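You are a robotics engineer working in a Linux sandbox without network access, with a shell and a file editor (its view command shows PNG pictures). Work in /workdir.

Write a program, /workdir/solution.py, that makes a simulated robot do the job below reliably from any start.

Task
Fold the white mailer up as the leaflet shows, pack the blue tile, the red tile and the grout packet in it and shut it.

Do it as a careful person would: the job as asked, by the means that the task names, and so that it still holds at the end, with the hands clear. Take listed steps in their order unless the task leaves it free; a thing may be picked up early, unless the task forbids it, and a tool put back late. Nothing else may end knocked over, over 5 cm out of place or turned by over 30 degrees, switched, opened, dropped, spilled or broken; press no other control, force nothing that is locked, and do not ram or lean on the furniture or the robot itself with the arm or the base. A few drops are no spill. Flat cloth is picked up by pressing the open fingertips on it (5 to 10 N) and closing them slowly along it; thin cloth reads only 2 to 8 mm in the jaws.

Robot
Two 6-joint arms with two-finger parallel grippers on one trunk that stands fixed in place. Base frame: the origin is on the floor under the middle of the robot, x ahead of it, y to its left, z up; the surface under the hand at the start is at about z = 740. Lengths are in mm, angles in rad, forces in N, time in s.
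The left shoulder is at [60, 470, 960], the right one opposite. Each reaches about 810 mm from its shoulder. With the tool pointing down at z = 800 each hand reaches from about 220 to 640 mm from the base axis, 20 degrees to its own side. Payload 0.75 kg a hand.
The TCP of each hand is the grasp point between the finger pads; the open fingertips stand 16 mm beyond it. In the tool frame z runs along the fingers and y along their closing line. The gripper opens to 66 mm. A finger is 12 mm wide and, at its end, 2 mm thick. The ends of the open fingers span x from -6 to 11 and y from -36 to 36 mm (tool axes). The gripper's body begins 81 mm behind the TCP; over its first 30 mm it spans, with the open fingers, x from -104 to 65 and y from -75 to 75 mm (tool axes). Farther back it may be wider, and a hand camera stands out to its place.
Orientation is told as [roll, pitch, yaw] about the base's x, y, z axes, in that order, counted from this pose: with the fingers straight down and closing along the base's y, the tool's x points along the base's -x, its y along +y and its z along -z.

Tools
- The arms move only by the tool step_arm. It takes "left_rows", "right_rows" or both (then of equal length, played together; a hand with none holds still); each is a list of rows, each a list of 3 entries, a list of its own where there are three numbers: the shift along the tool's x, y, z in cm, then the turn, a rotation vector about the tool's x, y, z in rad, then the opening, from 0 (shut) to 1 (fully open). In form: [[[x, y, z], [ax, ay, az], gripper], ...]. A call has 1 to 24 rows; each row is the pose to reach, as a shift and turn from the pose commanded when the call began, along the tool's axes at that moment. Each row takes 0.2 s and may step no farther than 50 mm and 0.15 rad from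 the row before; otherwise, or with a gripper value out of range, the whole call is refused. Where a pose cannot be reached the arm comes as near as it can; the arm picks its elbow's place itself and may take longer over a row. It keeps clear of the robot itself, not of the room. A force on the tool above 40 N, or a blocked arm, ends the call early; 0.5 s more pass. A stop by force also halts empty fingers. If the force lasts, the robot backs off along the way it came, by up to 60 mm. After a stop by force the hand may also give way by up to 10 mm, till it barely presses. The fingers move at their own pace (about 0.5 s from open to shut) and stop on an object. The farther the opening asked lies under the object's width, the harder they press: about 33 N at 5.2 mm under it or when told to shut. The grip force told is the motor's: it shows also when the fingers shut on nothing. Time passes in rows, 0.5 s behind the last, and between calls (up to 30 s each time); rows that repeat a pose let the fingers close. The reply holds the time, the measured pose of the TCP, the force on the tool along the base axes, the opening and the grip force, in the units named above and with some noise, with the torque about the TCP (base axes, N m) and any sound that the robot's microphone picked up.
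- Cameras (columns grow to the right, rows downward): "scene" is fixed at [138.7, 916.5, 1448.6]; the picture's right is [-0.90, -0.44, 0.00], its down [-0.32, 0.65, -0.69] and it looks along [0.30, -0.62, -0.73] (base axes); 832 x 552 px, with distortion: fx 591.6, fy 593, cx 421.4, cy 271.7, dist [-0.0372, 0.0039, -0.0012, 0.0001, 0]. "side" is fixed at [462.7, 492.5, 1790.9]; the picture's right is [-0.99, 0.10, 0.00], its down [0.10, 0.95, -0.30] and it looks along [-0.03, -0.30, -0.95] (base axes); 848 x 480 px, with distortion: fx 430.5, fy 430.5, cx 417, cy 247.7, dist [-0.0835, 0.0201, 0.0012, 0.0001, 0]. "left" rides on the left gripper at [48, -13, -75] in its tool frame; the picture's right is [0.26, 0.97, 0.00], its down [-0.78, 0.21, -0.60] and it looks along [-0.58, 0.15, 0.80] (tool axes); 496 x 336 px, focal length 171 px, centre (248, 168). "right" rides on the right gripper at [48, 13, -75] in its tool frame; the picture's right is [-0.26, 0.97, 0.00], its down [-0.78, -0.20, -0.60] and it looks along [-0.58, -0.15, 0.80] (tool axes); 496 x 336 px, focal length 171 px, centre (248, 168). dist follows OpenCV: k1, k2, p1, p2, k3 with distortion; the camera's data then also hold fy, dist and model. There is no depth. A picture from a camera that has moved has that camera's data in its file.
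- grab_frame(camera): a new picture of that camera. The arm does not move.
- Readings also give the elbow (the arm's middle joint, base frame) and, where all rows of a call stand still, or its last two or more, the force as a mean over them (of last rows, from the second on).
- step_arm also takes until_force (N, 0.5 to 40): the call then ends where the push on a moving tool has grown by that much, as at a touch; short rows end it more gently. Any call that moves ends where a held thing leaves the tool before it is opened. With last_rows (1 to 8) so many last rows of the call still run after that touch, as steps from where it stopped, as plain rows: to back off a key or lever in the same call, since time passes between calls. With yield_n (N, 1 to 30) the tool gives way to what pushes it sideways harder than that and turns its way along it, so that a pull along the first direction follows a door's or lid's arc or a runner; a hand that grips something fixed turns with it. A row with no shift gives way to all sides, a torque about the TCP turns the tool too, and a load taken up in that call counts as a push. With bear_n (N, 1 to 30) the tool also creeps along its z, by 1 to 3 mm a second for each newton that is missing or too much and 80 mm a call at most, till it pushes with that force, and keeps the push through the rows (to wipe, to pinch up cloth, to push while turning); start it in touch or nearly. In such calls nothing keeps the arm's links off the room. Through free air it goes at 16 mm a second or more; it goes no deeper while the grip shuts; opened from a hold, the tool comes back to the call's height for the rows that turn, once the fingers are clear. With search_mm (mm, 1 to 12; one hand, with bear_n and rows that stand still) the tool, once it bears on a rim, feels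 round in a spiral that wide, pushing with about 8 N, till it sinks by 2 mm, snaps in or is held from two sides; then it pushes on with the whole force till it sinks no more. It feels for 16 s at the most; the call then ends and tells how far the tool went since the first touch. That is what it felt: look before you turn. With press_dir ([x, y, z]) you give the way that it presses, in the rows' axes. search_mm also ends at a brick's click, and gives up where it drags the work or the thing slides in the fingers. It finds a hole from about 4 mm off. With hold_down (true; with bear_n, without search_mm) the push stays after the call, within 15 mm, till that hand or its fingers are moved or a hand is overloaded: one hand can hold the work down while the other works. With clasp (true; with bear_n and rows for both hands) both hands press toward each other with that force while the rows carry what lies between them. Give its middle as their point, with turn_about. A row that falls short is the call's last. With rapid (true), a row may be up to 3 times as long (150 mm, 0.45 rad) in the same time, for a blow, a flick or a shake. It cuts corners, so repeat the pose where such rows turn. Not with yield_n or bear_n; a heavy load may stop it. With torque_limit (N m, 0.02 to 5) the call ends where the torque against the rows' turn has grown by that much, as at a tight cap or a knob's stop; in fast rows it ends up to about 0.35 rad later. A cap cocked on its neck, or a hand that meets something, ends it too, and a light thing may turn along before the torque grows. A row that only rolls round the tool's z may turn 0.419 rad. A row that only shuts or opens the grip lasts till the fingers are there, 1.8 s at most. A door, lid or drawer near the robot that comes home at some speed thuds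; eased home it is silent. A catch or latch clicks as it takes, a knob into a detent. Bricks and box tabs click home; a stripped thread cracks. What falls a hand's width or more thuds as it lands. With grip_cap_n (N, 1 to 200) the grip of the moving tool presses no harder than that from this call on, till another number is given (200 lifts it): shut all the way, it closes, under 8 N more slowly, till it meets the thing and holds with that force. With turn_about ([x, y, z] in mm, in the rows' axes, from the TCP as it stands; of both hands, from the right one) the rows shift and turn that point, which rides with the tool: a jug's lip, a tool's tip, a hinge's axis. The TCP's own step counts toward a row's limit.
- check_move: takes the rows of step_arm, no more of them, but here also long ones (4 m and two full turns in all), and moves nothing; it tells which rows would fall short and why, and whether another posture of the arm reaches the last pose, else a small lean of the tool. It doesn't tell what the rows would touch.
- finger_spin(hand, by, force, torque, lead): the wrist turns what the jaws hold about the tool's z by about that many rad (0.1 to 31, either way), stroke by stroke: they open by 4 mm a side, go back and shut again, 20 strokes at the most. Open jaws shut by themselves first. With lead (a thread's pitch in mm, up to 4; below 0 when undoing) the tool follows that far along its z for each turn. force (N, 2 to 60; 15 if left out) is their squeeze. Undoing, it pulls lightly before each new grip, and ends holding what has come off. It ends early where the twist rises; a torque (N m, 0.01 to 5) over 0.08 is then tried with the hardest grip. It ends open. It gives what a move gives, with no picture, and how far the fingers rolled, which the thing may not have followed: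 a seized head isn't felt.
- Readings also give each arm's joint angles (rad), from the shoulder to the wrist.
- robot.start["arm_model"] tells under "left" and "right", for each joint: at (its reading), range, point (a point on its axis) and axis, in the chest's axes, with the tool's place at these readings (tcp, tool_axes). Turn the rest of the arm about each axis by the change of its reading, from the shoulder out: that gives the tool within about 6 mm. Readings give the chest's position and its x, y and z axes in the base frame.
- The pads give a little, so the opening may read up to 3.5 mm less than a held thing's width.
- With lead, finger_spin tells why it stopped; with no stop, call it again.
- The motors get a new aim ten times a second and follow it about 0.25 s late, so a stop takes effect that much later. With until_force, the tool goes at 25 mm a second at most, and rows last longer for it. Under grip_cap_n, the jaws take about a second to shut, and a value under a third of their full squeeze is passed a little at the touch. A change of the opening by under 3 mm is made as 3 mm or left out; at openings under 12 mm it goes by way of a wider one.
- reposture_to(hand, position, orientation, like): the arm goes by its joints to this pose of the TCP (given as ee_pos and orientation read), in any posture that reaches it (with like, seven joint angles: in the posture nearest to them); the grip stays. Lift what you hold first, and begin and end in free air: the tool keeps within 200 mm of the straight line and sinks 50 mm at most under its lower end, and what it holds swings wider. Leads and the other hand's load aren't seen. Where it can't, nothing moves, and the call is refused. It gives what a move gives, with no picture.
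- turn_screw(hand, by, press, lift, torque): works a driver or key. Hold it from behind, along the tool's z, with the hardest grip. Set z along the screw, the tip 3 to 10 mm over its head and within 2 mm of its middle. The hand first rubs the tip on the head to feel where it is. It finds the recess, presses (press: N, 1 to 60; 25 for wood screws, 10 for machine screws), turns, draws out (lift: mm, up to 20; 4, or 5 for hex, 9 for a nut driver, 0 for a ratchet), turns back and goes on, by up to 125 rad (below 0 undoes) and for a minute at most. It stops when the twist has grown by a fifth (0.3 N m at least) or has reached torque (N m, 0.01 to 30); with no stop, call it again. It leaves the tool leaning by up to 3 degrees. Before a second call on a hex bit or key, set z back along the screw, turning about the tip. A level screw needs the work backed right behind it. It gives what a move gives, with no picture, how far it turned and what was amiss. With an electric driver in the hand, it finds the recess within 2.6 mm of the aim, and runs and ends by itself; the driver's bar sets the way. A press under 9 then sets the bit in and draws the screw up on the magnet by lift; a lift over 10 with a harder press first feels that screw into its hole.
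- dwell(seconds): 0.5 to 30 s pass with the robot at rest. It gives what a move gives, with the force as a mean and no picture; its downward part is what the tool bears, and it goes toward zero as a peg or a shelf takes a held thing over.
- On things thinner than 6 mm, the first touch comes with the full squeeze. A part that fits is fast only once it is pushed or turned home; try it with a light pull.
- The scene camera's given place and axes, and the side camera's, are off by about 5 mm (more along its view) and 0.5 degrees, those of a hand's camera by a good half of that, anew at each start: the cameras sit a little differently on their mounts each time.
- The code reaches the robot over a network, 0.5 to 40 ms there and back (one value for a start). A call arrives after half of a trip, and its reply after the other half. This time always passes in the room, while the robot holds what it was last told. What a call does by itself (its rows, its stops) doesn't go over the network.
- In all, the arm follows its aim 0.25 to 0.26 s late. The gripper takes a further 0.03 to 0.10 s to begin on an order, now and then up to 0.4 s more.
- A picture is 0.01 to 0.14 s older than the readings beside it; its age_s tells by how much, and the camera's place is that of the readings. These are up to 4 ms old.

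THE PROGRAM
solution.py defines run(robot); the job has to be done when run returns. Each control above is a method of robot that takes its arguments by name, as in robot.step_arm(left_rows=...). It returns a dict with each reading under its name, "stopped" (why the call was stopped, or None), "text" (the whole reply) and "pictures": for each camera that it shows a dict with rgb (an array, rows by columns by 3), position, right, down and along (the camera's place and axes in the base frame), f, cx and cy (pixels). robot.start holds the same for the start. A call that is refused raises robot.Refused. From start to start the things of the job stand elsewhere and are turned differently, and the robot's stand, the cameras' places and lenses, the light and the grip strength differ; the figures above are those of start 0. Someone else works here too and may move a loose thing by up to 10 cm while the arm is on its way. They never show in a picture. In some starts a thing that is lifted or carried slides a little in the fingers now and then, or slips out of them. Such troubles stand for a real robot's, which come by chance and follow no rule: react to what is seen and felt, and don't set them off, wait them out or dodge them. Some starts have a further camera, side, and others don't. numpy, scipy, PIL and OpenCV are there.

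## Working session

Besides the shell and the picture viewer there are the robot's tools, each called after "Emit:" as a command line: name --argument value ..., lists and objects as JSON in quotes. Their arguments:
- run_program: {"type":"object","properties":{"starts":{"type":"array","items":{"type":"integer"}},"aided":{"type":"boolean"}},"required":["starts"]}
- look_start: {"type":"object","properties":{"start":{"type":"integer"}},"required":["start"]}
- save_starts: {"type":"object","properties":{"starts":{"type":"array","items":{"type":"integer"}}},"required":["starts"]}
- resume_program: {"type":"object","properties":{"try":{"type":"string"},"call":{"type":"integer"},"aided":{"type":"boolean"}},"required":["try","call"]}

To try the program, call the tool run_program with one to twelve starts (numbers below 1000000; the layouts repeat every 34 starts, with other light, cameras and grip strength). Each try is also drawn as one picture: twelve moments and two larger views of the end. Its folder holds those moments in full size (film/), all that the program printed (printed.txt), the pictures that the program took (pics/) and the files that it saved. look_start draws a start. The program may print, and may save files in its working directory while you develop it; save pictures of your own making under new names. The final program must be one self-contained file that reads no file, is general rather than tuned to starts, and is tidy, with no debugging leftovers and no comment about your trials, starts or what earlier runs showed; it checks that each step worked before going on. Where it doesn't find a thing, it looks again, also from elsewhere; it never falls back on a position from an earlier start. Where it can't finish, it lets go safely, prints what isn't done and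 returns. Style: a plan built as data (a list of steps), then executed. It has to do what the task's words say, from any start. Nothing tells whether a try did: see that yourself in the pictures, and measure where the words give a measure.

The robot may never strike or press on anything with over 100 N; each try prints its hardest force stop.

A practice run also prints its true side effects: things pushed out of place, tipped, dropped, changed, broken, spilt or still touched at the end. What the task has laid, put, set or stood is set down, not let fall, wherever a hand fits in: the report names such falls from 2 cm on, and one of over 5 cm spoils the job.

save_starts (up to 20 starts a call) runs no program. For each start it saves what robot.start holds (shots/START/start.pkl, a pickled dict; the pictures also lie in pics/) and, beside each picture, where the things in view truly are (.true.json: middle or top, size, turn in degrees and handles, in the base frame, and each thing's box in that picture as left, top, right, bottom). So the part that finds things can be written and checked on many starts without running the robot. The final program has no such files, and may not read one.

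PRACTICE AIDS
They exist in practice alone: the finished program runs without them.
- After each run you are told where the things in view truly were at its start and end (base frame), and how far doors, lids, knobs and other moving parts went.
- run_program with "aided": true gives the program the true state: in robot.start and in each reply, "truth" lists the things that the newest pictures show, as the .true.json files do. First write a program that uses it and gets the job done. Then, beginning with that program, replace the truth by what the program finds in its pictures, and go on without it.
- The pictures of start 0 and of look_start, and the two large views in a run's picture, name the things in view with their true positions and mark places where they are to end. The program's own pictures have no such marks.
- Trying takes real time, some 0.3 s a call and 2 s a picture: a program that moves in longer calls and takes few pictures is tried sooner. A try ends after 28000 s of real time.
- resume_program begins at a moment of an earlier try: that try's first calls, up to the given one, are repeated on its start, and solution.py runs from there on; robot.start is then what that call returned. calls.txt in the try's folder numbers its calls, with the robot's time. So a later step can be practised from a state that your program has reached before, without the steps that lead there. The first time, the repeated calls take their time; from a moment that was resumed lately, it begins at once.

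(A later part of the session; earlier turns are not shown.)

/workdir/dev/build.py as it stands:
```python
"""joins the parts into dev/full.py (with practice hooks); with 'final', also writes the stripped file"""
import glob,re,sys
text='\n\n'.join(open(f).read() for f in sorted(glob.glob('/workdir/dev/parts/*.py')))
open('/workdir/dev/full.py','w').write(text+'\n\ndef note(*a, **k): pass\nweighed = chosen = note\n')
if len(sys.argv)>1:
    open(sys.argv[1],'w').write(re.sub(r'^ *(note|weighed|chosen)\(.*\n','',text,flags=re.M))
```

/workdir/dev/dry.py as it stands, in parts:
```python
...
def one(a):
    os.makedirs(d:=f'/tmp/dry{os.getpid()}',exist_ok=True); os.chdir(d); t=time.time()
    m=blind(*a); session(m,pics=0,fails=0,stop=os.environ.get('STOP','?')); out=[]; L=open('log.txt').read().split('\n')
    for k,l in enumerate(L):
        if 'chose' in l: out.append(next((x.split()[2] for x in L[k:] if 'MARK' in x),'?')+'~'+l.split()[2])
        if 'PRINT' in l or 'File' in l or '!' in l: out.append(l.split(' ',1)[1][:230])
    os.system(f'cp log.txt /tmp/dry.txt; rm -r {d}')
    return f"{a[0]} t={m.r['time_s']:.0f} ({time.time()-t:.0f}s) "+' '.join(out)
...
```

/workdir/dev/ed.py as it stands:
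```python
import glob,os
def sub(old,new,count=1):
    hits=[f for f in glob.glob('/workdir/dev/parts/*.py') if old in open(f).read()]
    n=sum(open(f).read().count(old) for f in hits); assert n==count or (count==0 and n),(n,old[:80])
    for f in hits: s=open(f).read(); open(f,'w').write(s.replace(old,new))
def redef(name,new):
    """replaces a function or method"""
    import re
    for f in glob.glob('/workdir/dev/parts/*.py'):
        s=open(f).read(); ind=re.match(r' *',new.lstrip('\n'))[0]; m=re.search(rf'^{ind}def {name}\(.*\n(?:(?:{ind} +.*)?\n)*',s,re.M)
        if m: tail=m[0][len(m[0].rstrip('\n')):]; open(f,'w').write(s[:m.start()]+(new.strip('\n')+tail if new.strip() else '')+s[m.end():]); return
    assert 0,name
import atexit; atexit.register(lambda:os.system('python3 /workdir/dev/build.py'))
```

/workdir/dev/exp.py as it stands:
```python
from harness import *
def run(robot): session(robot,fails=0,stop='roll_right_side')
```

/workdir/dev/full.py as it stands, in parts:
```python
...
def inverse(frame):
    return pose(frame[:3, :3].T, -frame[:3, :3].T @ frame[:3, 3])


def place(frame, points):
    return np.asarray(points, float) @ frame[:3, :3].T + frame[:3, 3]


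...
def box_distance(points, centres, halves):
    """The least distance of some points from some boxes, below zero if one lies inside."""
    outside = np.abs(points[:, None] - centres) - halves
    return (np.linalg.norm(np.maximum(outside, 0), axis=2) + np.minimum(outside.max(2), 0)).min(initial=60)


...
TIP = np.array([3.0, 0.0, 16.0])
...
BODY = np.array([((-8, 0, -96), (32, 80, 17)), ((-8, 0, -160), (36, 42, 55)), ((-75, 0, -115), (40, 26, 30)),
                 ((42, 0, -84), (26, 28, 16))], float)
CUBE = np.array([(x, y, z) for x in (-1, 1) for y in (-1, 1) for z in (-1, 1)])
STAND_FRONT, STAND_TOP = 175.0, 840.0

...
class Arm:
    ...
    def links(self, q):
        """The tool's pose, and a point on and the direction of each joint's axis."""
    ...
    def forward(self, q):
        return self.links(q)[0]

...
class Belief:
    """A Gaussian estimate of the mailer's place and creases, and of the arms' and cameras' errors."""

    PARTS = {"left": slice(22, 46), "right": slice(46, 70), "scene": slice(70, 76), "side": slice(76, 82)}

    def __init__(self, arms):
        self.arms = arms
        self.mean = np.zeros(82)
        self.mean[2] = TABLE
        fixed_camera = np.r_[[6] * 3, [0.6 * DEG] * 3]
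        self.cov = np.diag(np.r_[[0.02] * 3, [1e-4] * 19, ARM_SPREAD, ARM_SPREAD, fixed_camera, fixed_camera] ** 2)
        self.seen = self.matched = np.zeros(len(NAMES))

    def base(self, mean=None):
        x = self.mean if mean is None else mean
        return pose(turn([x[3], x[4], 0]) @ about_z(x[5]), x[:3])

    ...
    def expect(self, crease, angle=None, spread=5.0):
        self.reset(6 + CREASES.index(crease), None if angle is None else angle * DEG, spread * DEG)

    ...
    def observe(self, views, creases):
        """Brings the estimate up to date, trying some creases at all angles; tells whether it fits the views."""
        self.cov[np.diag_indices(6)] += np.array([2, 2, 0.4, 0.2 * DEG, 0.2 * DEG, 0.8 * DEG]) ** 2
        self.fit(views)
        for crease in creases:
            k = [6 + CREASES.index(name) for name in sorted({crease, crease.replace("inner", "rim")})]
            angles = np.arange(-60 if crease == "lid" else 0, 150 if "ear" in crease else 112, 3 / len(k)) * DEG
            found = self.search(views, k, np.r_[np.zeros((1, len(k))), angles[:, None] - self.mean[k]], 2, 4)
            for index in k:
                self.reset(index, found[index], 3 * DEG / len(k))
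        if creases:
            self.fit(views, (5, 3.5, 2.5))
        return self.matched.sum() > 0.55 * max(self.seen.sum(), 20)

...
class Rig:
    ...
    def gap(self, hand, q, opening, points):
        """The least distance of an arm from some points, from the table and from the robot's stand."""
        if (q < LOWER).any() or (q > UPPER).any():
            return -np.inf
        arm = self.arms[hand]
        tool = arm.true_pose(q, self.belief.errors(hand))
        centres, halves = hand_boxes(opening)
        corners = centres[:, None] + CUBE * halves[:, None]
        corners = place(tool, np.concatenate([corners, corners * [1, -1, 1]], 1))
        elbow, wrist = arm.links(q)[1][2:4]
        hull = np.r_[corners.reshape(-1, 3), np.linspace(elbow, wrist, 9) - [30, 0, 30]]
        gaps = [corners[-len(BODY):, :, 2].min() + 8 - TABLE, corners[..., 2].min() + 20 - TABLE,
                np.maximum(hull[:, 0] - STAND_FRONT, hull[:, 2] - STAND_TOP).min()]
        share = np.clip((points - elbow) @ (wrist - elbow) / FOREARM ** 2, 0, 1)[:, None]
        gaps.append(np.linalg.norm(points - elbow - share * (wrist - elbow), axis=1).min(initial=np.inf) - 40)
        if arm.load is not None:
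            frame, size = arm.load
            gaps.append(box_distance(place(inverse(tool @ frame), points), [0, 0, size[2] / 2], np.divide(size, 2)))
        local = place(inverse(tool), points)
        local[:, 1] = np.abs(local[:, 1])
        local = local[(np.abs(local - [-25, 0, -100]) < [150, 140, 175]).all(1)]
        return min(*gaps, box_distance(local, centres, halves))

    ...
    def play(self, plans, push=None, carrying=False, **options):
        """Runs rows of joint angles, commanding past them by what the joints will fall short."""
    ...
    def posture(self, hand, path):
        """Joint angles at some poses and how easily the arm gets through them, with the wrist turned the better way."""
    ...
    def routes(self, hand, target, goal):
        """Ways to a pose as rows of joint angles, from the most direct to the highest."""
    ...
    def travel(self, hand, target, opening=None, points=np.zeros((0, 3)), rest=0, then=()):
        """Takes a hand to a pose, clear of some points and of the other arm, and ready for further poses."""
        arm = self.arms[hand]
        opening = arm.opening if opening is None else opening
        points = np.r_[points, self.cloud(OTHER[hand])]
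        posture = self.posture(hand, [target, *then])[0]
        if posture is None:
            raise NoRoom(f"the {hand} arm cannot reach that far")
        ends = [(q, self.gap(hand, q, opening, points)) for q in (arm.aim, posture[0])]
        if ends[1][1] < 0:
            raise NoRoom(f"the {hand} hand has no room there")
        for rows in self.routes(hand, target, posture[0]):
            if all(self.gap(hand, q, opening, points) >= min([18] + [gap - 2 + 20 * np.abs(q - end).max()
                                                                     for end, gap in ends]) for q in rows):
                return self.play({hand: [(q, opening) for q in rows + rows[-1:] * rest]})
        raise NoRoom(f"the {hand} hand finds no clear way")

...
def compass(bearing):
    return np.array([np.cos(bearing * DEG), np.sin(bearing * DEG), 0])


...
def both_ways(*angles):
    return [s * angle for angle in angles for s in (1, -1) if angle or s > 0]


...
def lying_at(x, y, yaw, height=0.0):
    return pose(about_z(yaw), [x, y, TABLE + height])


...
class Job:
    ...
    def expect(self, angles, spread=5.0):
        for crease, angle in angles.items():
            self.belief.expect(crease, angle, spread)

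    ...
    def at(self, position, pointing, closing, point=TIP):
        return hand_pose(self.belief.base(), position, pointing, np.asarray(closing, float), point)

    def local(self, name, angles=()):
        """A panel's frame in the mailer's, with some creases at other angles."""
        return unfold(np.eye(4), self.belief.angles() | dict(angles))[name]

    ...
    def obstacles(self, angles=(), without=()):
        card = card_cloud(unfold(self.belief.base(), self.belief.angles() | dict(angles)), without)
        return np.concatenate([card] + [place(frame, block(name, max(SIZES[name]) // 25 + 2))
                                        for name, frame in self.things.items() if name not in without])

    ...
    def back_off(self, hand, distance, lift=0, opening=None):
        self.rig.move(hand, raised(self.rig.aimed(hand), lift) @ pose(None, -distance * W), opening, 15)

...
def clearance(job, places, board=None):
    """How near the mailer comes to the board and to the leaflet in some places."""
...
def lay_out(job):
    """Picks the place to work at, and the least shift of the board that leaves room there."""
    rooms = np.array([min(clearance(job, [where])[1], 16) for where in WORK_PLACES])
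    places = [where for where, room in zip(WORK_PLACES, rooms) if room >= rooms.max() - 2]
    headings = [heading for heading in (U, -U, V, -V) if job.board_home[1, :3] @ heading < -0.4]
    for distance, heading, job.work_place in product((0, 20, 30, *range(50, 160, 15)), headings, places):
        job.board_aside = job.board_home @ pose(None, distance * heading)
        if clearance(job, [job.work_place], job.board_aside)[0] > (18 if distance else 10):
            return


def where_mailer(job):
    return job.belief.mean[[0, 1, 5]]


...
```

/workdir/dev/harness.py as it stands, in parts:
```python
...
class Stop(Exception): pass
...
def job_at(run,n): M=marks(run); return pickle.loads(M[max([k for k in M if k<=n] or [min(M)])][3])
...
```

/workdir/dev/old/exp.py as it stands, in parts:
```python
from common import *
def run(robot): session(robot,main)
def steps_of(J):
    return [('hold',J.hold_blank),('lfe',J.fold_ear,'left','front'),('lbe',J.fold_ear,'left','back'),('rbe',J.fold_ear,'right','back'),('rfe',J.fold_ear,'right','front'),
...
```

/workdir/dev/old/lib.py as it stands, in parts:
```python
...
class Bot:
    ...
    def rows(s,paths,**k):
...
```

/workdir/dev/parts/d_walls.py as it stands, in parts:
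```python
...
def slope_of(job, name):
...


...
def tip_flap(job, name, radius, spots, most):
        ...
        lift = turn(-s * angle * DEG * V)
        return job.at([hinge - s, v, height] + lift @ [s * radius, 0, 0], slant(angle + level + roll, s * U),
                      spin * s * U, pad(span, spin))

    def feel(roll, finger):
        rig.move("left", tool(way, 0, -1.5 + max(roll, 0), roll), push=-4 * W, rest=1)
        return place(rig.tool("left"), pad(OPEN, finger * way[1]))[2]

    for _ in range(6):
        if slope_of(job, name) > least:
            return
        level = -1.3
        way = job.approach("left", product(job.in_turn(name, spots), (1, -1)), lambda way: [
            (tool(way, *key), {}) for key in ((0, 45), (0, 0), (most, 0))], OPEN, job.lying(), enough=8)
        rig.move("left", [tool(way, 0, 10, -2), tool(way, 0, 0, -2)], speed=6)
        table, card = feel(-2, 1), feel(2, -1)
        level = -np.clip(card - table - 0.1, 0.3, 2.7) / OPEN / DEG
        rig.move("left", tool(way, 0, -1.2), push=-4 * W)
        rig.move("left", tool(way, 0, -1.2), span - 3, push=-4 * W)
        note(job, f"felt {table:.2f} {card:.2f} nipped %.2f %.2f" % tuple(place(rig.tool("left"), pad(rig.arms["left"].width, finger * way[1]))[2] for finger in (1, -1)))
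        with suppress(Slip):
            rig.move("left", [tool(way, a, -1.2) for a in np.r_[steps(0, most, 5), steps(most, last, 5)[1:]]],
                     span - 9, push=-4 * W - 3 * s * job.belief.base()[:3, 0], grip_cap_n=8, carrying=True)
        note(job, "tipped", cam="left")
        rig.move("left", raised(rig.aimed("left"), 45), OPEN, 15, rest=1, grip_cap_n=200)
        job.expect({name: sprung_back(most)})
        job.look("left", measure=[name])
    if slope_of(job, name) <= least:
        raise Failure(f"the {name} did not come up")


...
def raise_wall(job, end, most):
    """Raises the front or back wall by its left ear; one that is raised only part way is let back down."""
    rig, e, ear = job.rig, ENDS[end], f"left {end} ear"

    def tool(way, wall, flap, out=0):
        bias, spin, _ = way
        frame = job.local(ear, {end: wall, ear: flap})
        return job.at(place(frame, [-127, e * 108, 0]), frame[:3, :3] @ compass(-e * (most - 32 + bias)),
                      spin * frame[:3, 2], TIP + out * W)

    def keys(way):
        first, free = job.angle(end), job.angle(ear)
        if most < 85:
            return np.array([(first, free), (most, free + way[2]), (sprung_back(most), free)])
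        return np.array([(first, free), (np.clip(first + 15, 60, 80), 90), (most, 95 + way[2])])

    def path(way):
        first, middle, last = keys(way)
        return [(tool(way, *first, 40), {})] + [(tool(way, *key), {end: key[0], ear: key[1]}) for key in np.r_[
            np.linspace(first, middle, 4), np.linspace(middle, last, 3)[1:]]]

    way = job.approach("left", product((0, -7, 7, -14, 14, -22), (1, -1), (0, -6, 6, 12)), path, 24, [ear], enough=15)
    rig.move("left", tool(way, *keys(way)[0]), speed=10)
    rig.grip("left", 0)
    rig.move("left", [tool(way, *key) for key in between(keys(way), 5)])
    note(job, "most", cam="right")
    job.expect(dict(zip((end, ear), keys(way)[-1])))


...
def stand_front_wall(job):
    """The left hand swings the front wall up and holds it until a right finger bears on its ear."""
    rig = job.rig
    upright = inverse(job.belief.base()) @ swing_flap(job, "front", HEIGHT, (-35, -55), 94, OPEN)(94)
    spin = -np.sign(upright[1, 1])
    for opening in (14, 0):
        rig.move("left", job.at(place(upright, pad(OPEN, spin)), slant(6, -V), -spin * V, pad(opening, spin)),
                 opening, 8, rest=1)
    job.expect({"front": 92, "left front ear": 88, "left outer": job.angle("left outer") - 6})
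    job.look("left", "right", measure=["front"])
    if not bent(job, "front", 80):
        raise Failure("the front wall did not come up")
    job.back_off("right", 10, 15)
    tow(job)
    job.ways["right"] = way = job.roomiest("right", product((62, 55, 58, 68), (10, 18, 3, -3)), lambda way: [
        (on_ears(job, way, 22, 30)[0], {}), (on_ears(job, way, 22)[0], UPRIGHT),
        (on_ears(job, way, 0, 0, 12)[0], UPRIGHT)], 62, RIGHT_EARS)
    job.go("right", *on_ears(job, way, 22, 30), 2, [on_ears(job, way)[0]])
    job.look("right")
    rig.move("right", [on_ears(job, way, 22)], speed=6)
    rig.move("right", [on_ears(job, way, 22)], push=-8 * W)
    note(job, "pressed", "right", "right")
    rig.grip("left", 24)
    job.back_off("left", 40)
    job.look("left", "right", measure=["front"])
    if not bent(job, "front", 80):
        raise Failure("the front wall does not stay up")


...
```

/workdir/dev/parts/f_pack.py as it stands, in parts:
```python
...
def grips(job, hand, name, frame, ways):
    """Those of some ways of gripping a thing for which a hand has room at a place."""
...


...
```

Emit:
run_program --starts '[3,26]' --aided true

```text
start 3: the program ran to its end; ended at 279 s after 161 calls; force stops 0; side effects: sample box right inner is still touched; picture: runs/064_start3/film.png
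truly, at the start (base frame, mm): white mailer middle [294.0, 215.0, 741.0], turned -119.0 degrees; blue tile middle [532.0, -102.0, 757.0], turned 156.0 degrees; white mailer inside top [297.0, 213.0, 742.0], turned -119.0 degrees; red tile middle [494.0, -178.0, 757.0], turned 156.0 degrees; grout packet middle [456.0, -255.0, 758.0], turned 151.0 degrees; sample board middle [494.0, -178.0, 744.0], turned 154.0 degrees; white mailer back wall middle [377.0, 169.0, 741.0], turned to -0.0 degrees (shut 90.0, open 0.0); white mailer right back ear middle [318.0, 64.0, 741.0], turned to 0.0 degrees (shut 90.0, open 0.0); white mailer right outer wall middle [231.0, 101.0, 741.0], turned to 0.0 degrees (shut 90.0, open 0.0); white mailer right lid wing middle [406.0, 24.0, 741.0], turned to 0.0 degrees (shut 90.0, open 0.0); white mailer lid middle [459.0, 124.0, 741.0], turned to 0.0 degrees (shut 90.0, open 0.0); white mailer right wall top middle [214.0, 69.0, 741.0], turned to 0.0 degrees (shut 90.0, open 0.0); white mailer right inner wall middle [197.0, 37.0, 741.0], turned to 0.0 degrees (shut 90.0, open 0.0); white mailer left back ear middle [433.0, 276.0, 741.0], turned to 0.0 degrees (shut 90.0, open 0.0); white mailer front wall middle [210.0, 260.0, 741.0], turned to 0.0 degrees (shut 90.0, open 0.0); white mailer left outer wall middle [356.0, 329.0, 741.0], turned to -0.0 degrees (shut 90.0, open 0.0)
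truly, at the end (base frame, mm): white mailer middle [338.0, 264.0, 741.0], turned -94.0 degrees; blue tile middle [532.0, -102.0, 757.0], turned 156.0 degrees; white mailer inside top [342.0, 264.0, 742.0], turned -94.0 degrees; red tile middle [494.0, -178.0, 757.0], turned 156.0 degrees; grout packet middle [456.0, -255.0, 758.0], turned 151.0 degrees; white mailer right inner wall middle [322.0, 63.0, 741.0], turned to 0.3 degrees (shut 90.0, open 0.0); white mailer right wall top middle [325.0, 98.0, 741.0], turned to -0.3 degrees (shut 90.0, open 0.0); white mailer left front ear middle [253.0, 372.0, 767.0], turned to 73.6 degrees (shut 90.0, open 0.0); white mailer right outer wall middle [328.0, 134.0, 741.0], turned to 0.0 degrees (shut 90.0, open 0.0); white mailer right back ear middle [423.0, 156.0, 767.0], turned to 74.1 degrees (shut 90.0, open 0.0); white mailer left outer wall middle [348.0, 394.0, 741.0], turned to 0.2 degrees (shut 90.0, open 0.0); white mailer right front ear middle [237.0, 170.0, 767.0], turned to 73.1 degrees (shut 90.0, open 0.0); white mailer front wall middle [244.0, 271.0, 741.0], turned to 0.3 degrees (shut 90.0, open 0.0); white mailer left wall top middle [351.0, 430.0, 741.0], turned to 0.0 degrees (shut 90.0, open 0.0); white mailer left inner wall middle [354.0, 466.0, 741.0], turned to 0.0 degrees (shut 90.0, open 0.0); white mailer right lid wing middle [519.0, 136.0, 741.0], turned to 0.6 degrees (shut 90.0, open 0.0)
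truly, parts that move: white mailer back wall turns from 90 (shut) to 0 (open) degrees: -0 at the start, -0.5 to -0 on the way, 0 at the end; white mailer right back ear turns from 90 (shut) to 0 (open) degrees: 0 at the start, 0 to 144.6 on the way, 74.1 at the end; white mailer right outer wall turns from 90 (shut) to 0 (open) degrees: 0 at the start, -0.8 to 0.3 on the way, 0 at the end; white mailer right lid wing turns from 90 (shut) to 0 (open) degrees: 0 at the start, 0 to 0.6 on the way, 0.6 at the end; white mailer lid turns from 90 (shut) to 0 (open) degrees: 0 at the start, 0 to 0.3 on the way, -0 at the end; white mailer right wall top turns from 90 (shut) to 0 (open) degrees: 0 at the start, -0.3 to 0.2 on the way, -0.3 at the end; white mailer right inner wall turns from 90 (shut) to 0 (open) degrees: 0 at the start, 0 to 0.4 on the way, 0.3 at the end; white mailer left back ear turns from 90 (shut) to 0 (open) degrees: 0 at the start, 0 to 143.1 on the way, 72.9 at the end
Could not crease the front wall: out of reach

start 26: the program ran to its end; ended at 353 s after 229 calls; force stops 0; side effects: sample board was pushed out of place; sample box right inner is still touched; picture: runs/064_start26/film.png
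truly, at the start (base frame, mm): white mailer middle [383.0, 390.0, 741.0], turned -58.0 degrees; blue tile middle [418.0, -134.0, 757.0], turned 0.0 degrees; white mailer inside top [386.0, 392.0, 742.0], turned -58.0 degrees; red tile middle [420.0, -49.0, 757.0], turned 0.0 degrees; grout packet middle [422.0, 36.0, 758.0], turned -5.0 degrees; white mailer front wall middle [303.0, 339.0, 741.0], turned to 0.0 degrees (shut 90.0, open 0.0); white mailer right front ear middle [368.0, 238.0, 741.0], turned to -0.0 degrees (shut 90.0, open 0.0); white mailer right outer wall middle [452.0, 280.0, 741.0], turned to 0.0 degrees (shut 90.0, open 0.0); sample board middle [420.0, -49.0, 744.0], turned -2.0 degrees; white mailer right wall top middle [472.0, 249.0, 741.0], turned to 0.0 degrees (shut 90.0, open 0.0); white mailer left front ear middle [239.0, 442.0, 741.0], turned to -0.0 degrees (shut 90.0, open 0.0); white mailer back wall middle [463.0, 441.0, 741.0], turned to -0.0 degrees (shut 90.0, open 0.0); white mailer left outer wall middle [313.0, 500.0, 741.0], turned to -0.0 degrees (shut 90.0, open 0.0); white mailer right inner wall middle [491.0, 219.0, 741.0], turned to 0.0 degrees (shut 90.0, open 0.0); white mailer right back ear middle [526.0, 338.0, 741.0], turned to 0.0 degrees (shut 90.0, open 0.0); white mailer left wall top middle [294.0, 530.0, 741.0], turned to 0.0 degrees (shut 90.0, open 0.0)
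truly, at the end (base frame, mm): white mailer middle [342.0, 276.0, 741.0], turned -94.0 degrees; blue tile middle [417.0, -194.0, 757.0], turned 1.0 degrees; white mailer inside top [346.0, 275.0, 742.0], turned -94.0 degrees; red tile middle [419.0, -109.0, 757.0], turned 1.0 degrees; grout packet middle [420.0, -24.0, 758.0], turned -4.0 degrees; white mailer right inner wall middle [329.0, 74.0, 741.0], turned to 0.1 degrees (shut 90.0, open 0.0); white mailer right wall top middle [332.0, 110.0, 741.0], turned to -0.1 degrees (shut 90.0, open 0.0); white mailer left front ear middle [256.0, 382.0, 767.0], turned to 73.9 degrees (shut 90.0, open 0.0); white mailer right outer wall middle [334.0, 146.0, 741.0], turned to -0.0 degrees (shut 90.0, open 0.0); white mailer left outer wall middle [351.0, 405.0, 741.0], turned to 0.3 degrees (shut 90.0, open 0.0); white mailer front wall middle [248.0, 282.0, 741.0], turned to -0.0 degrees (shut 90.0, open 0.0); white mailer left wall top middle [353.0, 442.0, 741.0], turned to 0.0 degrees (shut 90.0, open 0.0); white mailer right front ear middle [243.0, 181.0, 767.0], turned to 74.2 degrees (shut 90.0, open 0.0); white mailer right back ear middle [429.0, 169.0, 767.0], turned to 73.7 degrees (shut 90.0, open 0.0); white mailer left inner wall middle [355.0, 477.0, 742.0], turned to 0.0 degrees (shut 90.0, open 0.0); sample board middle [419.0, -109.0, 744.0], turned -1.0 degrees
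truly, parts that move: white mailer front wall turns from 90 (shut) to 0 (open) degrees: 0 at the start, 0 to 0.4 on the way, -0 at the end; white mailer right front ear turns from 90 (shut) to 0 (open) degrees: -0 at the start, -0 to 145.6 on the way, 74.2 at the end; white mailer right outer wall turns from 90 (shut) to 0 (open) degrees: 0 at the start, -1.9 to 0.7 on the way, -0 at the end; white mailer right wall top turns from 90 (shut) to 0 (open) degrees: 0 at the start, -0.2 to 0.6 on the way, -0.1 at the end; white mailer left front ear turns from 90 (shut) to 0 (open) degrees: -0 at the start, -0 to 145.4 on the way, 73.9 at the end; white mailer back wall turns from 90 (shut) to 0 (open) degrees: -0 at the start, -0 to 0.9 on the way, 0 at the end; white mailer left outer wall turns from 90 (shut) to 0 (open) degrees: -0 at the start, -0 to 0.5 on the way, 0.3 at the end; white mailer right inner wall turns from 90 (shut) to 0 (open) degrees: 0 at the start, 0 to 0.9 on the way, 0.1 at the end
Could not crease the front wall: out of reach
```

```bash
cd /workdir; N=7 C=260 ./last; S=26 G='tipped|MARK fold|LOST' N=30 C=110 ./last; tail -4 runs/064_start3/calls.txt | cut -c1-400
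```

```text
19:42
== 064_start26
223 look l 294/305 rfe:73 | rfe=74
223 MARK fold_ear right front t=341 real 415
223 MARK pin_blank t=341 real 415
226 look l 104/136
 > 227 left hand out of reach, approached as far as the arm can: row 1 (row 1: the arm would meet the robot's body; short by 10.0 mm and 0.0 rad)
229 PRINT Could not crease the front wall: out of reach @send:920 < play:895 < move:926 < raise_wall:1458 < crease_wall:1466
229 STOP
== 064_start3
155 most L [38 -73 32] miss [-1.3 1.4 -1.5] g 39.6 F [2 -1 4] | rfe=143
157 look l 300/308 rfe:73 | rfe=73
157 MARK fold_ear right front t=269 real 330
157 MARK pin_blank t=269 real 330
 > 159 left hand out of reach, approached as far as the arm can: row 3 (row 3: the arm would meet the robot's body; short by 10.0 mm and 0.0 rad)
161 PRINT Could not crease the front wall: out of reach @send:920 < play:895 < travel:983 < go:1150 < approach:1144 < raise_wall:1457 < crease_wall:1466
161 STOP
19:42
== 064_start26
57 tipped L [-110 89 13] miss [-6.9 -1.4 0.2] g 47.6 F [4 9 -2] | x=390 y=380
59 LOST l 20/116 lbe:135 lbe~135/0 d~-21,17 | x=403 y=372 yaw=-54
71 tipped L [-111 80 13] miss [-6.4 -1.8 -0.4] g 49.6 F [4 6 -2] | x=411 y=363
73 LOST l 32/116 lbe:135 lbe~135/-0 d~-18,12 | x=420 y=358 yaw=-52
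85 tipped L [-113 101 13] miss [-4.7 -1.1 -0.3] g 49.2 F [5 8 -2] | x=426 y=352
87 LOST l 37/118 lbe:75 lbe~75/0 d~-13,11 | x=433 y=345
99 tipped L [-111 72 13] miss [-6.2 0.1 0.1] g 47.4 F [6 6 -3] | x=440 y=338 yaw=-50
101 LOST l 28/128 lbe:75 lbe~75/6 d~-17,12 | lbe=6 x=450 y=332 yaw=-48
113 tipped L [-113 89 15] miss [-4.3 -1.1 -2.4] g 51.2 F [5 6 2] | lbe=33 x=457 y=327
115 LOST l 52/110 lbe:17 d~-8,3 | lbe=20 x=460 y=325
175 tipped L [-118 -87 13] miss [0.1 -1. -1.4] g 56.2 F [-3 2 12] | lfe=25
183 MARK fold_ear left front t=270 real 301
189 MARK fold_ear left back t=282 real 320
198 tipped L [120 87 13] miss [-2.2 0.6 -2.3] g 49.6 F [0 -9 10] | rbe=26
206 MARK fold_ear right back t=309 real 365
215 tipped L [119 -86 14] miss [-0.8 -2.3 -2.8] g 51.8 F [-1 -3 8] | rfe=26
223 MARK fold_ear right front t=341 real 415
158 276.4 s step_arm
159 277.5 s step_arm
160 278.3 s reposture_to
161 279.1 s reposture_to
```

```bash
cd /workdir/dev; cat > /tmp/e.py <<'E'
import sys; sys.path.insert(0,'/workdir/dev')
from ed import *
sub('''    for _ in range(6):
        if slope_of(job, name) > least:''','''    inward = -3 * s * job.belief.base()[:3, 0] if job.ways.get("right") == "pin" else -3 * W
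    for push in (5, 6, 7, 5, 8, 6):
        if slope_of(job, name) > least:''')
sub('push=-4 * W - 3 * s * job.belief.base()[:3, 0],','push=inward - push * W,')
E
python3 /tmp/e.py; cat > /tmp/r.py <<'E'
import sys; sys.path.insert(0,'/workdir/dev')
from harness import *
for run,n in (('64:26',223),('64:3',157),('60:32',199)):
    job=job_at(run,n); rig=job.rig; a=rig.arms['left']; ear='left front ear'
    def tool(way, wall, flap, out=0):
        bias, spin, _ = way
        frame = job.local(ear, {'front': wall, ear: flap})
        return job.at(place(frame, [-127, -108, 0]), frame[:3, :3] @ compass((55 - 32 + bias)), spin * frame[:3, 2], TIP + out * W)
    for way in product((0,-7),(1,-1),(0,)):
        P=[tool(way,0,74,40),tool(way,0,74),tool(way,55,74)]; rows,e=rig.posture('left',P)
        if rows is None: continue
        for q in rows[:2]:
            T=a.forward(q); c=np.array([place(T,CUBE*h+c) for c,h in BODY]); k=c[...,0].argmin(1)
            print(run,way,round(rig.gap('left',q,24,np.zeros((0,3)))),'xaxis',T[:3,0],'minx',[c[i,k[i]][[0,2]].round().tolist() for i in range(4)],'wrist',a.links(q)[1][3].round(),q[2].round(2))
E
python3 /tmp/r.py; grep -l "robot's body" ../runs/*/log.txt | tr '\n' ' '
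```

```text
64:26 (0, 1, 0) 5 xaxis [0.9 0.  0.4] minx [[144.0, 924.0], [101.0, 1003.0], [66.0, 908.0], [204.0, 923.0]] wrist [150. 464. 997.] 3.01
64:26 (0, 1, 0) -30 xaxis [0.9 0.  0.4] minx [[156.0, 888.0], [117.0, 969.0], [78.0, 876.0], [216.0, 885.0]] wrist [165. 453. 962.] 2.98
64:26 (0, -1, 0) 10 xaxis [-0.9 -0.  -0.4] minx [[160.0, 939.0], [120.0, 1015.0], [206.0, 973.0], [129.0, 895.0]] wrist [155. 463. 999.] 2.99
64:26 (0, -1, 0) -17 xaxis [-0.9 -0.  -0.4] minx [[180.0, 901.0], [136.0, 978.0], [223.0, 939.0], [149.0, 857.0]] wrist [171. 452. 965.] 2.97
64:26 (-7, 1, 0) 20 xaxis [0.9 0.  0.3] minx [[162.0, 938.0], [130.0, 1019.0], [85.0, 928.0], [223.0, 929.0]] wrist [ 180.  466. 1007.] 2.91
64:26 (-7, 1, 0) -13 xaxis [1.  0.  0.3] minx [[171.0, 899.0], [141.0, 983.0], [94.0, 894.0], [232.0, 890.0]] wrist [190. 455. 971.] 2.9
64:26 (-7, -1, 0) 22 xaxis [-1.  -0.  -0.3] minx [[177.0, 949.0], [151.0, 1029.0], [231.0, 977.0], [143.0, 909.0]] wrist [ 185.  464. 1009.] 2.89
64:26 (-7, -1, 0) -10 xaxis [-1.  -0.  -0.3] minx [[191.0, 911.0], [161.0, 991.0], [243.0, 942.0], [157.0, 871.0]] wrist [196. 453. 973.] 2.88
64:3 (0, -1, 0) 6 xaxis [-0.9 -0.  -0.4] minx [[149.0, 936.0], [109.0, 1015.0], [195.0, 974.0], [117.0, 894.0]] wrist [ 143.  448. 1002.] 3.02
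64:3 (0, -1, 0) -25 xaxis [-0.9 -0.  -0.4] minx [[161.0, 900.0], [124.0, 980.0], [209.0, 936.0], [129.0, 859.0]] wrist [158. 436. 966.] 2.99
64:3 (-7, 1, 0) 11 xaxis [ 1.  -0.   0.3] minx [[141.0, 942.0], [116.0, 1024.0], [66.0, 937.0], [203.0, 929.0]] wrist [ 166.  451. 1009.] 2.94
64:3 (-7, 1, 0) -12 xaxis [ 1.  -0.   0.3] minx [[154.0, 905.0], [126.0, 986.0], [78.0, 898.0], [216.0, 893.0]] wrist [176. 439. 972.] 2.94
64:3 (-7, -1, 0) 14 xaxis [-1.   0.  -0.3] minx [[168.0, 946.0], [139.0, 1028.0], [220.0, 978.0], [133.0, 907.0]] wrist [ 173.  448. 1011.] 2.92
64:3 (-7, -1, 0) -14 xaxis [-1.   0.  -0.3] minx [[177.0, 907.0], [149.0, 991.0], [229.0, 939.0], [141.0, 870.0]] wrist [183. 437. 974.] 2.91
60:32 (0, 1, 0) 6 xaxis [ 0.9 -0.   0.4] minx [[154.0, 929.0], [119.0, 1008.0], [79.0, 916.0], [217.0, 924.0]] wrist [ 171.  466. 1000.] 2.95
60:32 (0, 1, 0) -29 xaxis [ 0.9 -0.   0.4] minx [[171.0, 895.0], [134.0, 972.0], [97.0, 878.0], [234.0, 890.0]] wrist [186. 455. 964.] 2.92
60:32 (0, -1, 0) 11 xaxis [-0.9  0.  -0.4] minx [[176.0, 932.0], [137.0, 1012.0], [224.0, 971.0], [146.0, 891.0]] wrist [ 173.  467. 1000.] 2.94
60:32 (0, -1, 0) 0 xaxis [-0.9  0.  -0.4] minx [[188.0, 897.0], [152.0, 978.0], [237.0, 935.0], [158.0, 857.0]] wrist [188. 456. 965.] 2.91
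60:32 (-7, 1, 0) 24 xaxis [ 1.  -0.1  0.2] minx [[171.0, 940.0], [149.0, 1024.0], [98.0, 938.0], [234.0, 928.0]] wrist [ 200.  467. 1010.] 2.84
60:32 (-7, 1, 0) -12 xaxis [ 1.  -0.   0.3] minx [[182.0, 905.0], [159.0, 987.0], [109.0, 899.0], [246.0, 893.0]] wrist [211. 456. 973.] 2.83
60:32 (-7, -1, 0) 23 xaxis [-1.   0.  -0.3] minx [[196.0, 941.0], [167.0, 1026.0], [249.0, 976.0], [163.0, 904.0]] wrist [ 203.  468. 1010.] 2.83
60:32 (-7, -1, 0) 7 xaxis [-1.   0.  -0.3] minx [[204.0, 904.0], [178.0, 989.0], [258.0, 938.0], [171.0, 867.0]] wrist [213. 456. 973.] 2.82
../runs/012_start29/log.txt ../runs/014_start5/log.txt ../runs/015_start5/log.txt ../runs/052_start5/log.txt ../runs/064_start26/log.txt ../runs/064_start3/log.txt 
```

```bash
cd /workdir/dev; for r in "64:26 223" "64:3 157" "60:32 199"; do STOP=crease_wall N=2 python3 redo.py $r | grep chose; done; sed -i 's/product((0,-7),(1,-1),(0,))/product((-14,-22),(1,-1),(0,))/; s/,("60:32",199)//; s/,(.60:32.,199)//' /tmp/r.py; sed -i "s/'xaxis',T\[:3,0\],//; s/,'wrist'.*/)/" /tmp/r.py; python3 /tmp/r.py; python3 sheet.py 64:26 223 229 2 0.6; ls ../runs/064_start26/film | tail -3
```

```text
0 chose 15 (-22, 1, -6)
0 chose 15 (-22, 1, -6)
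5 chose 15 (-14, -1, -6)
64:26 (-14, 1, 0) 30 minx [[181.0, 948.0], [161.0, 1031.0], [106.0, 947.0], [242.0, 932.0]]
64:26 (-14, 1, 0) 3 minx [[187.0, 908.0], [167.0, 994.0], [111.0, 910.0], [248.0, 893.0]]
64:26 (-14, -1, 0) 33 minx [[197.0, 957.0], [182.0, 1039.0], [255.0, 978.0], [160.0, 921.0]]
64:26 (-14, -1, 0) -2 minx [[204.0, 918.0], [188.0, 1001.0], [262.0, 941.0], [167.0, 883.0]]
64:26 (-22, 1, 0) 39 minx [[204.0, 957.0], [197.0, 1042.0], [132.0, 965.0], [264.0, 933.0]]
64:26 (-22, 1, 0) 20 minx [[204.0, 917.0], [198.0, 1003.0], [132.0, 927.0], [265.0, 894.0]]
64:26 (-22, -1, 0) 43 minx [[220.0, 931.0], [219.0, 943.0], [283.0, 920.0], [180.0, 902.0]]
64:26 (-22, -1, 0) 9 minx [[221.0, 892.0], [220.0, 904.0], [284.0, 881.0], [181.0, 863.0]]
64:3 (-14, 1, 0) 19 minx [[161.0, 952.0], [148.0, 1036.0], [87.0, 955.0], [222.0, 932.0]]
64:3 (-14, 1, 0) 4 minx [[167.0, 914.0], [153.0, 998.0], [93.0, 917.0], [228.0, 894.0]]
64:3 (-14, -1, 0) 24 minx [[187.0, 952.0], [170.0, 1038.0], [245.0, 979.0], [150.0, 919.0]]
64:3 (-14, -1, 0) -5 minx [[192.0, 913.0], [176.0, 1000.0], [250.0, 940.0], [155.0, 880.0]]
64:3 (-22, 1, 0) 30 minx [[183.0, 927.0], [183.0, 941.0], [113.0, 916.0], [243.0, 902.0]]
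64:3 (-22, 1, 0) 21 minx [[183.0, 889.0], [183.0, 902.0], [113.0, 878.0], [243.0, 863.0]]
64:3 (-22, -1, 0) 34 minx [[210.0, 957.0], [208.0, 1045.0], [273.0, 976.0], [171.0, 929.0]]
64:3 (-22, -1, 0) 5 minx [[210.0, 918.0], [207.0, 1006.0], [273.0, 937.0], [171.0, 890.0]]
09_230s.png
10_286s.png
11_353s.png
```

```bash
cd /workdir/dev; cat > /tmp/e.py <<'E'
import sys; sys.path.insert(0,'/workdir/dev')
from ed import *
sub('''                np.maximum(hull[:, 0] - STAND_FRONT, hull[:, 2] - STAND_TOP).min()]''','''                np.maximum(hull[:, 0] - STAND_FRONT, hull[:, 2] - STAND_TOP).min(),
                np.maximum(np.hypot(*(hull - arm.shoulder).T[:2]) - FOOT, hull[:, 2] - arm.shoulder[2] - 10).min()]''')
sub('STAND_FRONT, STAND_TOP = 175.0, 840.0','STAND_FRONT, STAND_TOP, FOOT = 175.0, 840.0, 103.0')
sub('(0, -7, 7, -14, 14, -22)','(0, -7, 7, -14, 14, -22, -30)')
sub('min(clearance(job, [where])[1], 16)','min(clearance(job, [where])[1], 9)')
E
python3 /tmp/e.py; for r in "64:26 223" "64:3 157"; do STOP=roll_right N=100 python3 redo.py $r | grep -E 'chose|PRINT' | cut -d' ' -f3- | tr '\n' ';'; echo; done
cat > /tmp/r.py <<'E'
import sys; sys.path.insert(0,'/workdir/dev')
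from dry import *
def dn(job,name):
    f=job.things[name]; print(name,f[:3,3],'box',where_mailer(job))
    for h in SIDES: print(h,grips(job,h,name,f,GRASPS)[:6])
    points = job.obstacles(without=[name])[:, :2]
    print([(x,y) for y in (0, 40, -40, 80, -80, -120, -160) for x in (350, 380, 320, 410, 290) if np.linalg.norm(points - [x, y], axis=1).min() > 75], sys._getframe(1).f_locals['onward'])
    raise Stop()
full.draw_nearer=dn
one((int(sys.argv[1]),None))
E
for n in 5 10 11 16 20 22; do python3 /tmp/r.py $n; done
```

```text
8 (-22, -1, -6);17 (0, 1, 0);8 (0, 1);18 (-1, 205, 0, 0, 50);8 (5, -35, -1, 0);5 (68, 18);5 (-7, -1, -6);11 (0, 55);18 (-1, 0, 12);20 (-1, 12);18 (1, 194, -33, 4, 56);8 (-48, 3);14 (-1, -12);3 (-1, 26, 12);
5 (-22, -1, -6);16 (0, -1, 0);8 (0, 1);19 (-1, 205, 0, 0, 50);5 (5, -35, -1, 0);5 (68, 18);5 (-7, -1, -6);11 (0, 55);18 (-1, 0, 12);20 (-1, 12);18 (1, 194, -33, 4, 56);8 (-48, 3);14 (-1, -12);4 (-1, 26, 12);
Could not crease the front wall: the left hand finds no clear way
blue tile [497.2 -69.6 749. ] box [345.  285.   -1.6]
right [(-1, 0, 0), (1, 12, 0), (-1, 12, 0), (1, 24, 0), (-1, 24, 0), (1, 36, 0)]
left []
[] [(1, 10, 0), (1, 20, 0), (-1, 0, 0), (-1, 10, 0), (-1, 20, 0)]
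blue tile [ 442. -162.  749.] box [355.  275.   -1.6]
right [(1, 0, 0), (-1, 0, 0), (1, 12, 0), (-1, 12, 0), (1, -12, 0), (-1, -12, 0)]
left []
[] [(1, 10, 0), (1, 20, 0), (-1, 0, 0), (-1, 10, 0), (-1, 20, 0)]
Could not crease the front wall: the left hand finds no clear way
Could not crease the front wall: the left hand finds no clear way
blue tile [506. -31. 749.] box [350.  280.   -1.6]
right [(1, 24, 0), (-1, 24, 0), (1, 36, 0), (-1, 36, 0), (1, 48, 0), (-1, 48, 0)]
left [(-1, -36, 0), (-1, -24, -8), (-1, -36, -8)]
[] [(1, 10, 0), (1, 20, 0), (-1, 0, 0), (-1, 10, 0), (-1, 20, 0)]
```

Emit:
resume_program --try "064_start26" --call 223 --aided true

```text
start 26: the program ran to its end; ended at 473 s after 100 calls; force stops 0; side effects: sample board was pushed out of place; sample box right back ear is still touched; sample box right front ear is still touched; picture: runs/065_start26/film.png
truly, at the start (base frame, mm): white mailer middle [383.0, 390.0, 741.0], turned -58.0 degrees; blue tile middle [418.0, -134.0, 757.0], turned 0.0 degrees; white mailer inside top [386.0, 392.0, 742.0], turned -58.0 degrees; red tile middle [420.0, -49.0, 757.0], turned 0.0 degrees; grout packet middle [422.0, 36.0, 758.0], turned -5.0 degrees; white mailer front wall middle [303.0, 339.0, 741.0], turned to 0.0 degrees (shut 90.0, open 0.0); white mailer right front ear middle [368.0, 238.0, 741.0], turned to -0.0 degrees (shut 90.0, open 0.0); white mailer right outer wall middle [452.0, 280.0, 741.0], turned to 0.0 degrees (shut 90.0, open 0.0); sample board middle [420.0, -49.0, 744.0], turned -2.0 degrees; white mailer right wall top middle [472.0, 249.0, 741.0], turned to 0.0 degrees (shut 90.0, open 0.0); white mailer left front ear middle [239.0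, 442.0, 741.0], turned to -0.0 degrees (shut 90.0, open 0.0); white mailer back wall middle [463.0, 441.0, 741.0], turned to -0.0 degrees (shut 90.0, open 0.0); white mailer left outer wall middle [313.0, 500.0, 741.0], turned to -0.0 degrees (shut 90.0, open 0.0); white mailer right inner wall middle [491.0, 219.0, 741.0], turned to 0.0 degrees (shut 90.0, open 0.0); white mailer right back ear middle [526.0, 338.0, 741.0], turned to 0.0 degrees (shut 90.0, open 0.0); white mailer left wall top middle [294.0, 530.0, 741.0], turned to 0.0 degrees (shut 90.0, open 0.0)
truly, at the end (base frame, mm): white mailer middle [346.0, 276.0, 741.0], turned -95.0 degrees; blue tile middle [417.0, -194.0, 757.0], turned 1.0 degrees; white mailer inside top [350.0, 276.0, 742.0], turned -95.0 degrees; red tile middle [419.0, -109.0, 757.0], turned 1.0 degrees; grout packet middle [420.0, -24.0, 758.0], turned -4.0 degrees; white mailer right back ear middle [371.0, 185.0, 773.0], turned to 99.7 degrees (shut 90.0, open 0.0); white mailer right front ear middle [303.0, 188.0, 774.0], turned to 94.2 degrees (shut 90.0, open 0.0); white mailer left front ear middle [320.0, 374.0, 774.0], turned to 85.8 degrees (shut 90.0, open 0.0); white mailer left wall top middle [359.0, 425.0, 786.0], turned to 0.7 degrees (shut 90.0, open 0.0); white mailer left back ear middle [387.0, 367.0, 773.0], turned to 87.9 degrees (shut 90.0, open 0.0); white mailer left outer wall middle [356.0, 398.0, 763.0], turned to 39.9 degrees (shut 90.0, open 0.0); white mailer left inner wall middle [361.0, 448.0, 813.0], turned to 9.7 degrees (shut 90.0, open 0.0); white mailer left lid wing middle [415.0, 384.0, 870.0], turned to 0.4 degrees (shut 90.0, open 0.0); white mailer right lid wing middle [395.0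, 158.0, 870.0], turned to 0.7 degrees (shut 90.0, open 0.0); white mailer right outer wall middle [334.0, 146.0, 741.0], turned to 0.1 degrees (shut 90.0, open 0.0); white mailer back wall middle [406.0, 271.0, 775.0], turned to 90.8 degrees (shut 90.0, open 0.0)
truly, parts that move: white mailer front wall turns from 90 (shut) to 0 (open) degrees: 0 at the start, 0 to 91.7 on the way, 91.7 at the end; white mailer right front ear turns from 90 (shut) to 0 (open) degrees: -0 at the start, -0 to 145.6 on the way, 94.2 at the end; white mailer right outer wall turns from 90 (shut) to 0 (open) degrees: 0 at the start, -2.4 to 3.8 on the way, 0.1 at the end; white mailer right wall top turns from 90 (shut) to 0 (open) degrees: 0 at the start, -0.2 to 0.9 on the way, 0.6 at the end; white mailer left front ear turns from 90 (shut) to 0 (open) degrees: -0 at the start, -0 to 145.4 on the way, 85.8 at the end; white mailer back wall turns from 90 (shut) to 0 (open) degrees: -0 at the start, -0 to 90.8 on the way, 90.8 at the end; white mailer left outer wall turns from 90 (shut) to 0 (open) degrees: -0 at the start, -0 to 96 on the way, 39.9 at the end; white mailer right inner wall turns from 90 (shut) to 0 (open) degrees: 0 at the start, 0 to 1.4 on the way, 0.6 at the end
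Could not stand the walls up and roll in the left side: the left hand finds no clear way
```

```bash
cd /workdir; N=22 ./last; cd dev; python3 redo.py 65:26 999 | cut -c1-170; python3 dry.py 5; grep -E "route" /tmp/dry.txt | head -1
```

```text
19:56
== 065_start26
282 LOST lr 106/263 F:91 F~91/83 lfe~89/78 d~-9,1 | F=83 ro=-2 lfe=78 lo=40 x=353 yaw=-96
284 look lrsi 782/854 F:82 lfe~88/78 d~9,-0
285 route [359. 280.2 -96.1] to [350. 280. -94.] | F=92 lfe=89 x=342 yaw=-94
286 slid L [-27 -80 56] miss [1.1 -1.4 -0.2] g 1.8 F [2 7 -2] | x=335 y=280 yaw=-92
289 look lsi 611/667 F~82/92
289 route [345.1 283.6 -91.9] to [350. 280. -94.]
290 slid L [-27 -58 55] miss [-0.4 -0.6 0.6] g 1.8 F [-2 -6 1] | ro=-0 x=340 y=278
293 look lsi 600/647 F~82/92
293 route [344.9 281.7 -92. ] to [350. 280. -94.]
294 slid L [-29 -53 55] miss [-1. -0.1 0.3] g 1.6 F [-2 -7 2] | x=344 y=276 yaw=-95
297 look lsi 611/653 F~82/92
299 look r 128/204 F~82/92
302 pressed R [77 6 82] miss [-0.9 -1.4 1.7] g 58.8 F [2 0 12] | x=346
306 look lr 305/357 F:92
306 MARK stand_front_wall t=450 real 165
308 look l 138/172
313 most L [-94 25 46] miss [0.3 1.6 1.1] g 1.0 F [1 3 4] | B=90 lbe=89
317 in R [68 7 64] miss [-3.2 0.7 2. ] g 59.6 F [15 -6 26] | rfe=93 lfe=86 rbe=99
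323 look lrsi 745/789 F:89 B:91
323 MARK stand_back_wall t=472 real 202
323 PRINT Could not stand the walls up and roll in the left side: the left hand finds no clear way @travel:985 < go:1151 < approach:1145 < lay_lid_back:1545
323 STOP
0 chose 11 (0, 55)
0 PRINT Could not stand the walls up and roll in the left side: the left hand finds no clear way @travel:985 < told:6 < go:1151 < approach:1145 < lay_lid_back:1545 
323 stand_back_wall
from [-0.5  0.1  2.8  2.5  0.5 -2.8] tip [-94.   0.  76.] gap 17 none 25 box [-95. -17.  59.] tool [27.  0. 15.]
to [-0.7 -0.1  2.6  1.8  0.6  0.9] tip [-30.  41. 164.] gap 17 none 60 box [-30.  58. 180.] tool [25. -0. 21.]
 35/38 [-0.7 -0.1  2.6  1.8  0.6  0.7] tip [-35.  41. 160.] gap 15 none 57 box [-45.  58. 165.] tool [18. -8. 27.]
 34/37 [-0.7 -0.1  2.6  1.8  0.6  0.7] tip [-34.  40. 161.] gap 15 none 58 box [-45.  58. 165.] tool [18. -8. 28.]
 35/36 [-0.7 -0.1  2.6  1.8  0.6  0.9] tip [-30.  41. 164.] gap 17 none 60 box [-30.  58. 180.] tool [25. -0. 21.]
 36/38 [-0.7 -0.1  2.6  1.7  0.6  1. ] tip [-30.  41. 174.] gap 13 none 60 box [-30.  58. 180.] tool [17. -0. 27.]
 40/48 [-0.7 -0.3  2.4  1.2  0.6  1.6] tip [-30.  40. 244.] gap 13 none 60 box [-33.  56. 252.] tool [18. -3. 25.]
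 48/56 [-0.7 -0.3  2.4  1.2  0.6  1.6] tip [-30.  40. 244.] gap 13 none 60 box [-33.  56. 252.] tool [18. -3. 25.]
 55/63 [-0.7 -0.3  2.4  1.2  0.6  1.6] tip [-30.  40. 244.] gap 13 none 60 box [-33.  56. 252.] tool [18. -3. 25.]
Could not stand the walls up and roll in the left side: the left hand finds no clear way
Could not crease the front wall: the left hand finds no clear way
5 t=239 (4s) PRINT Could not crease the front wall: the left hand finds no clear way @travel:985 < go:1151 < approach:1145 < raise_wall:1459 < crease_wall:1468 
36 route [388. 224. -92.] to [360. 260. -94.] 
```

```bash
cd /workdir/dev; cat > /tmp/e.py <<'E'
import sys; sys.path.insert(0,'/workdir/dev')
from ed import *
sub('''        for rows in self.routes(hand, target, posture[0]):
            if all(self.gap(hand, q, opening, points) >= min([18] + [gap - 2 + 20 * np.abs(q - end).max()
                                                                     for end, gap in ends]) for q in rows):
                return self.play({hand: [(q, opening) for q in rows + rows[-1:] * rest]})
''','''        routes = list(self.routes(hand, target, posture[0]))
        for (berth, leeway), rows in product(((18, 2), (10, 4), (3, 6)), routes):
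            if all(self.gap(hand, q, opening, points) >= min([berth] + [gap - leeway + 20 * np.abs(q - end).max()
                                                                        for end, gap in ends]) for q in rows):
                return self.play({hand: [(q, opening) for q in rows + rows[-1:] * rest]})
'''.replace('berth','width').replace('''        routes = list(self.routes(hand, target, posture[0]))
        for (width, leeway), rows in product(((18, 2), (10, 4), (3, 6)), routes):
''','''        for width, leeway, rows in ((*margins, rows) for margins in ((18, 2), (10, 4), (3, 6))
                                    for rows in self.routes(hand, target, posture[0])):
'''))
sub('''    job.expect({"front": 92, "left front ear": 88,''','''    job.back_off("right", 10, 15)
    job.expect({"front": 92, "left front ear": 88,''')
sub('''    job.back_off("right", 10, 15)
    tow(job)''','''    tow(job)''')
sub('''        self.cov[np.diag_indices(6)] += np.array([2, 2, 0.4, 0.2 * DEG, 0.2 * DEG, 0.8 * DEG]) ** 2
''','''        self.cov[np.diag_indices(22)] += self.DRIFT ** 2
''')
sub('''"side": slice(76, 82)}
''','''"side": slice(76, 82)}
    DRIFT = np.r_[2.5, 2.5, 0.4, np.multiply([0.2, 0.2, 0.8] + [0.1 if "rim" in name else 1 for name in CREASES], DEG)]
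''')
sub('''    points = job.obstacles(without=[name])[:, :2]
    spots = [lying_at(x, y, yaw * DEG) for y in (0, 40, -40, 80, -80, -120, -160) for x in (350, 380, 320, 410, 290)
             for yaw in both_ways(90, 120, 60) if np.linalg.norm(points - [x, y], axis=1).min() > 75]
''','''    points = job.obstacles(without=[name])
    spots = [lying_at(x, y, yaw * DEG) for y in (*both_ways(0, 30, 60, 80, 100), 115, -130, -160)
             for x in (350, 380, 320, 410, 295, 440) for yaw in both_ways(90, 120, 60, 150)]
    spots = [spot for spot in spots
             if box_distance(place(inverse(spot), points), np.zeros(3), np.array([SIZES[name][0] / 2, 36, 300])) > 12]
''')
E
python3 /tmp/e.py; python3 dry.py "(5,10,11,16,20,22)" | grep -v ^Could | cut -c1-200; sed -i "s/,stop='roll_right_side'//" exp.py
```

```text
5 t=797 (15s) PRINT Could not pack the grout packet: it did not come out as it should @ 
10 t=744 (13s) !shove [ -5. -30.]
11 t=741 (12s) 
16 t=749 (12s) !shove [ -7. -65.] !shove [ 7. 65.]
20 t=809 (15s) PRINT Could not pack the grout packet: it did not come out as it should @ 
22 t=709 (12s) 
```

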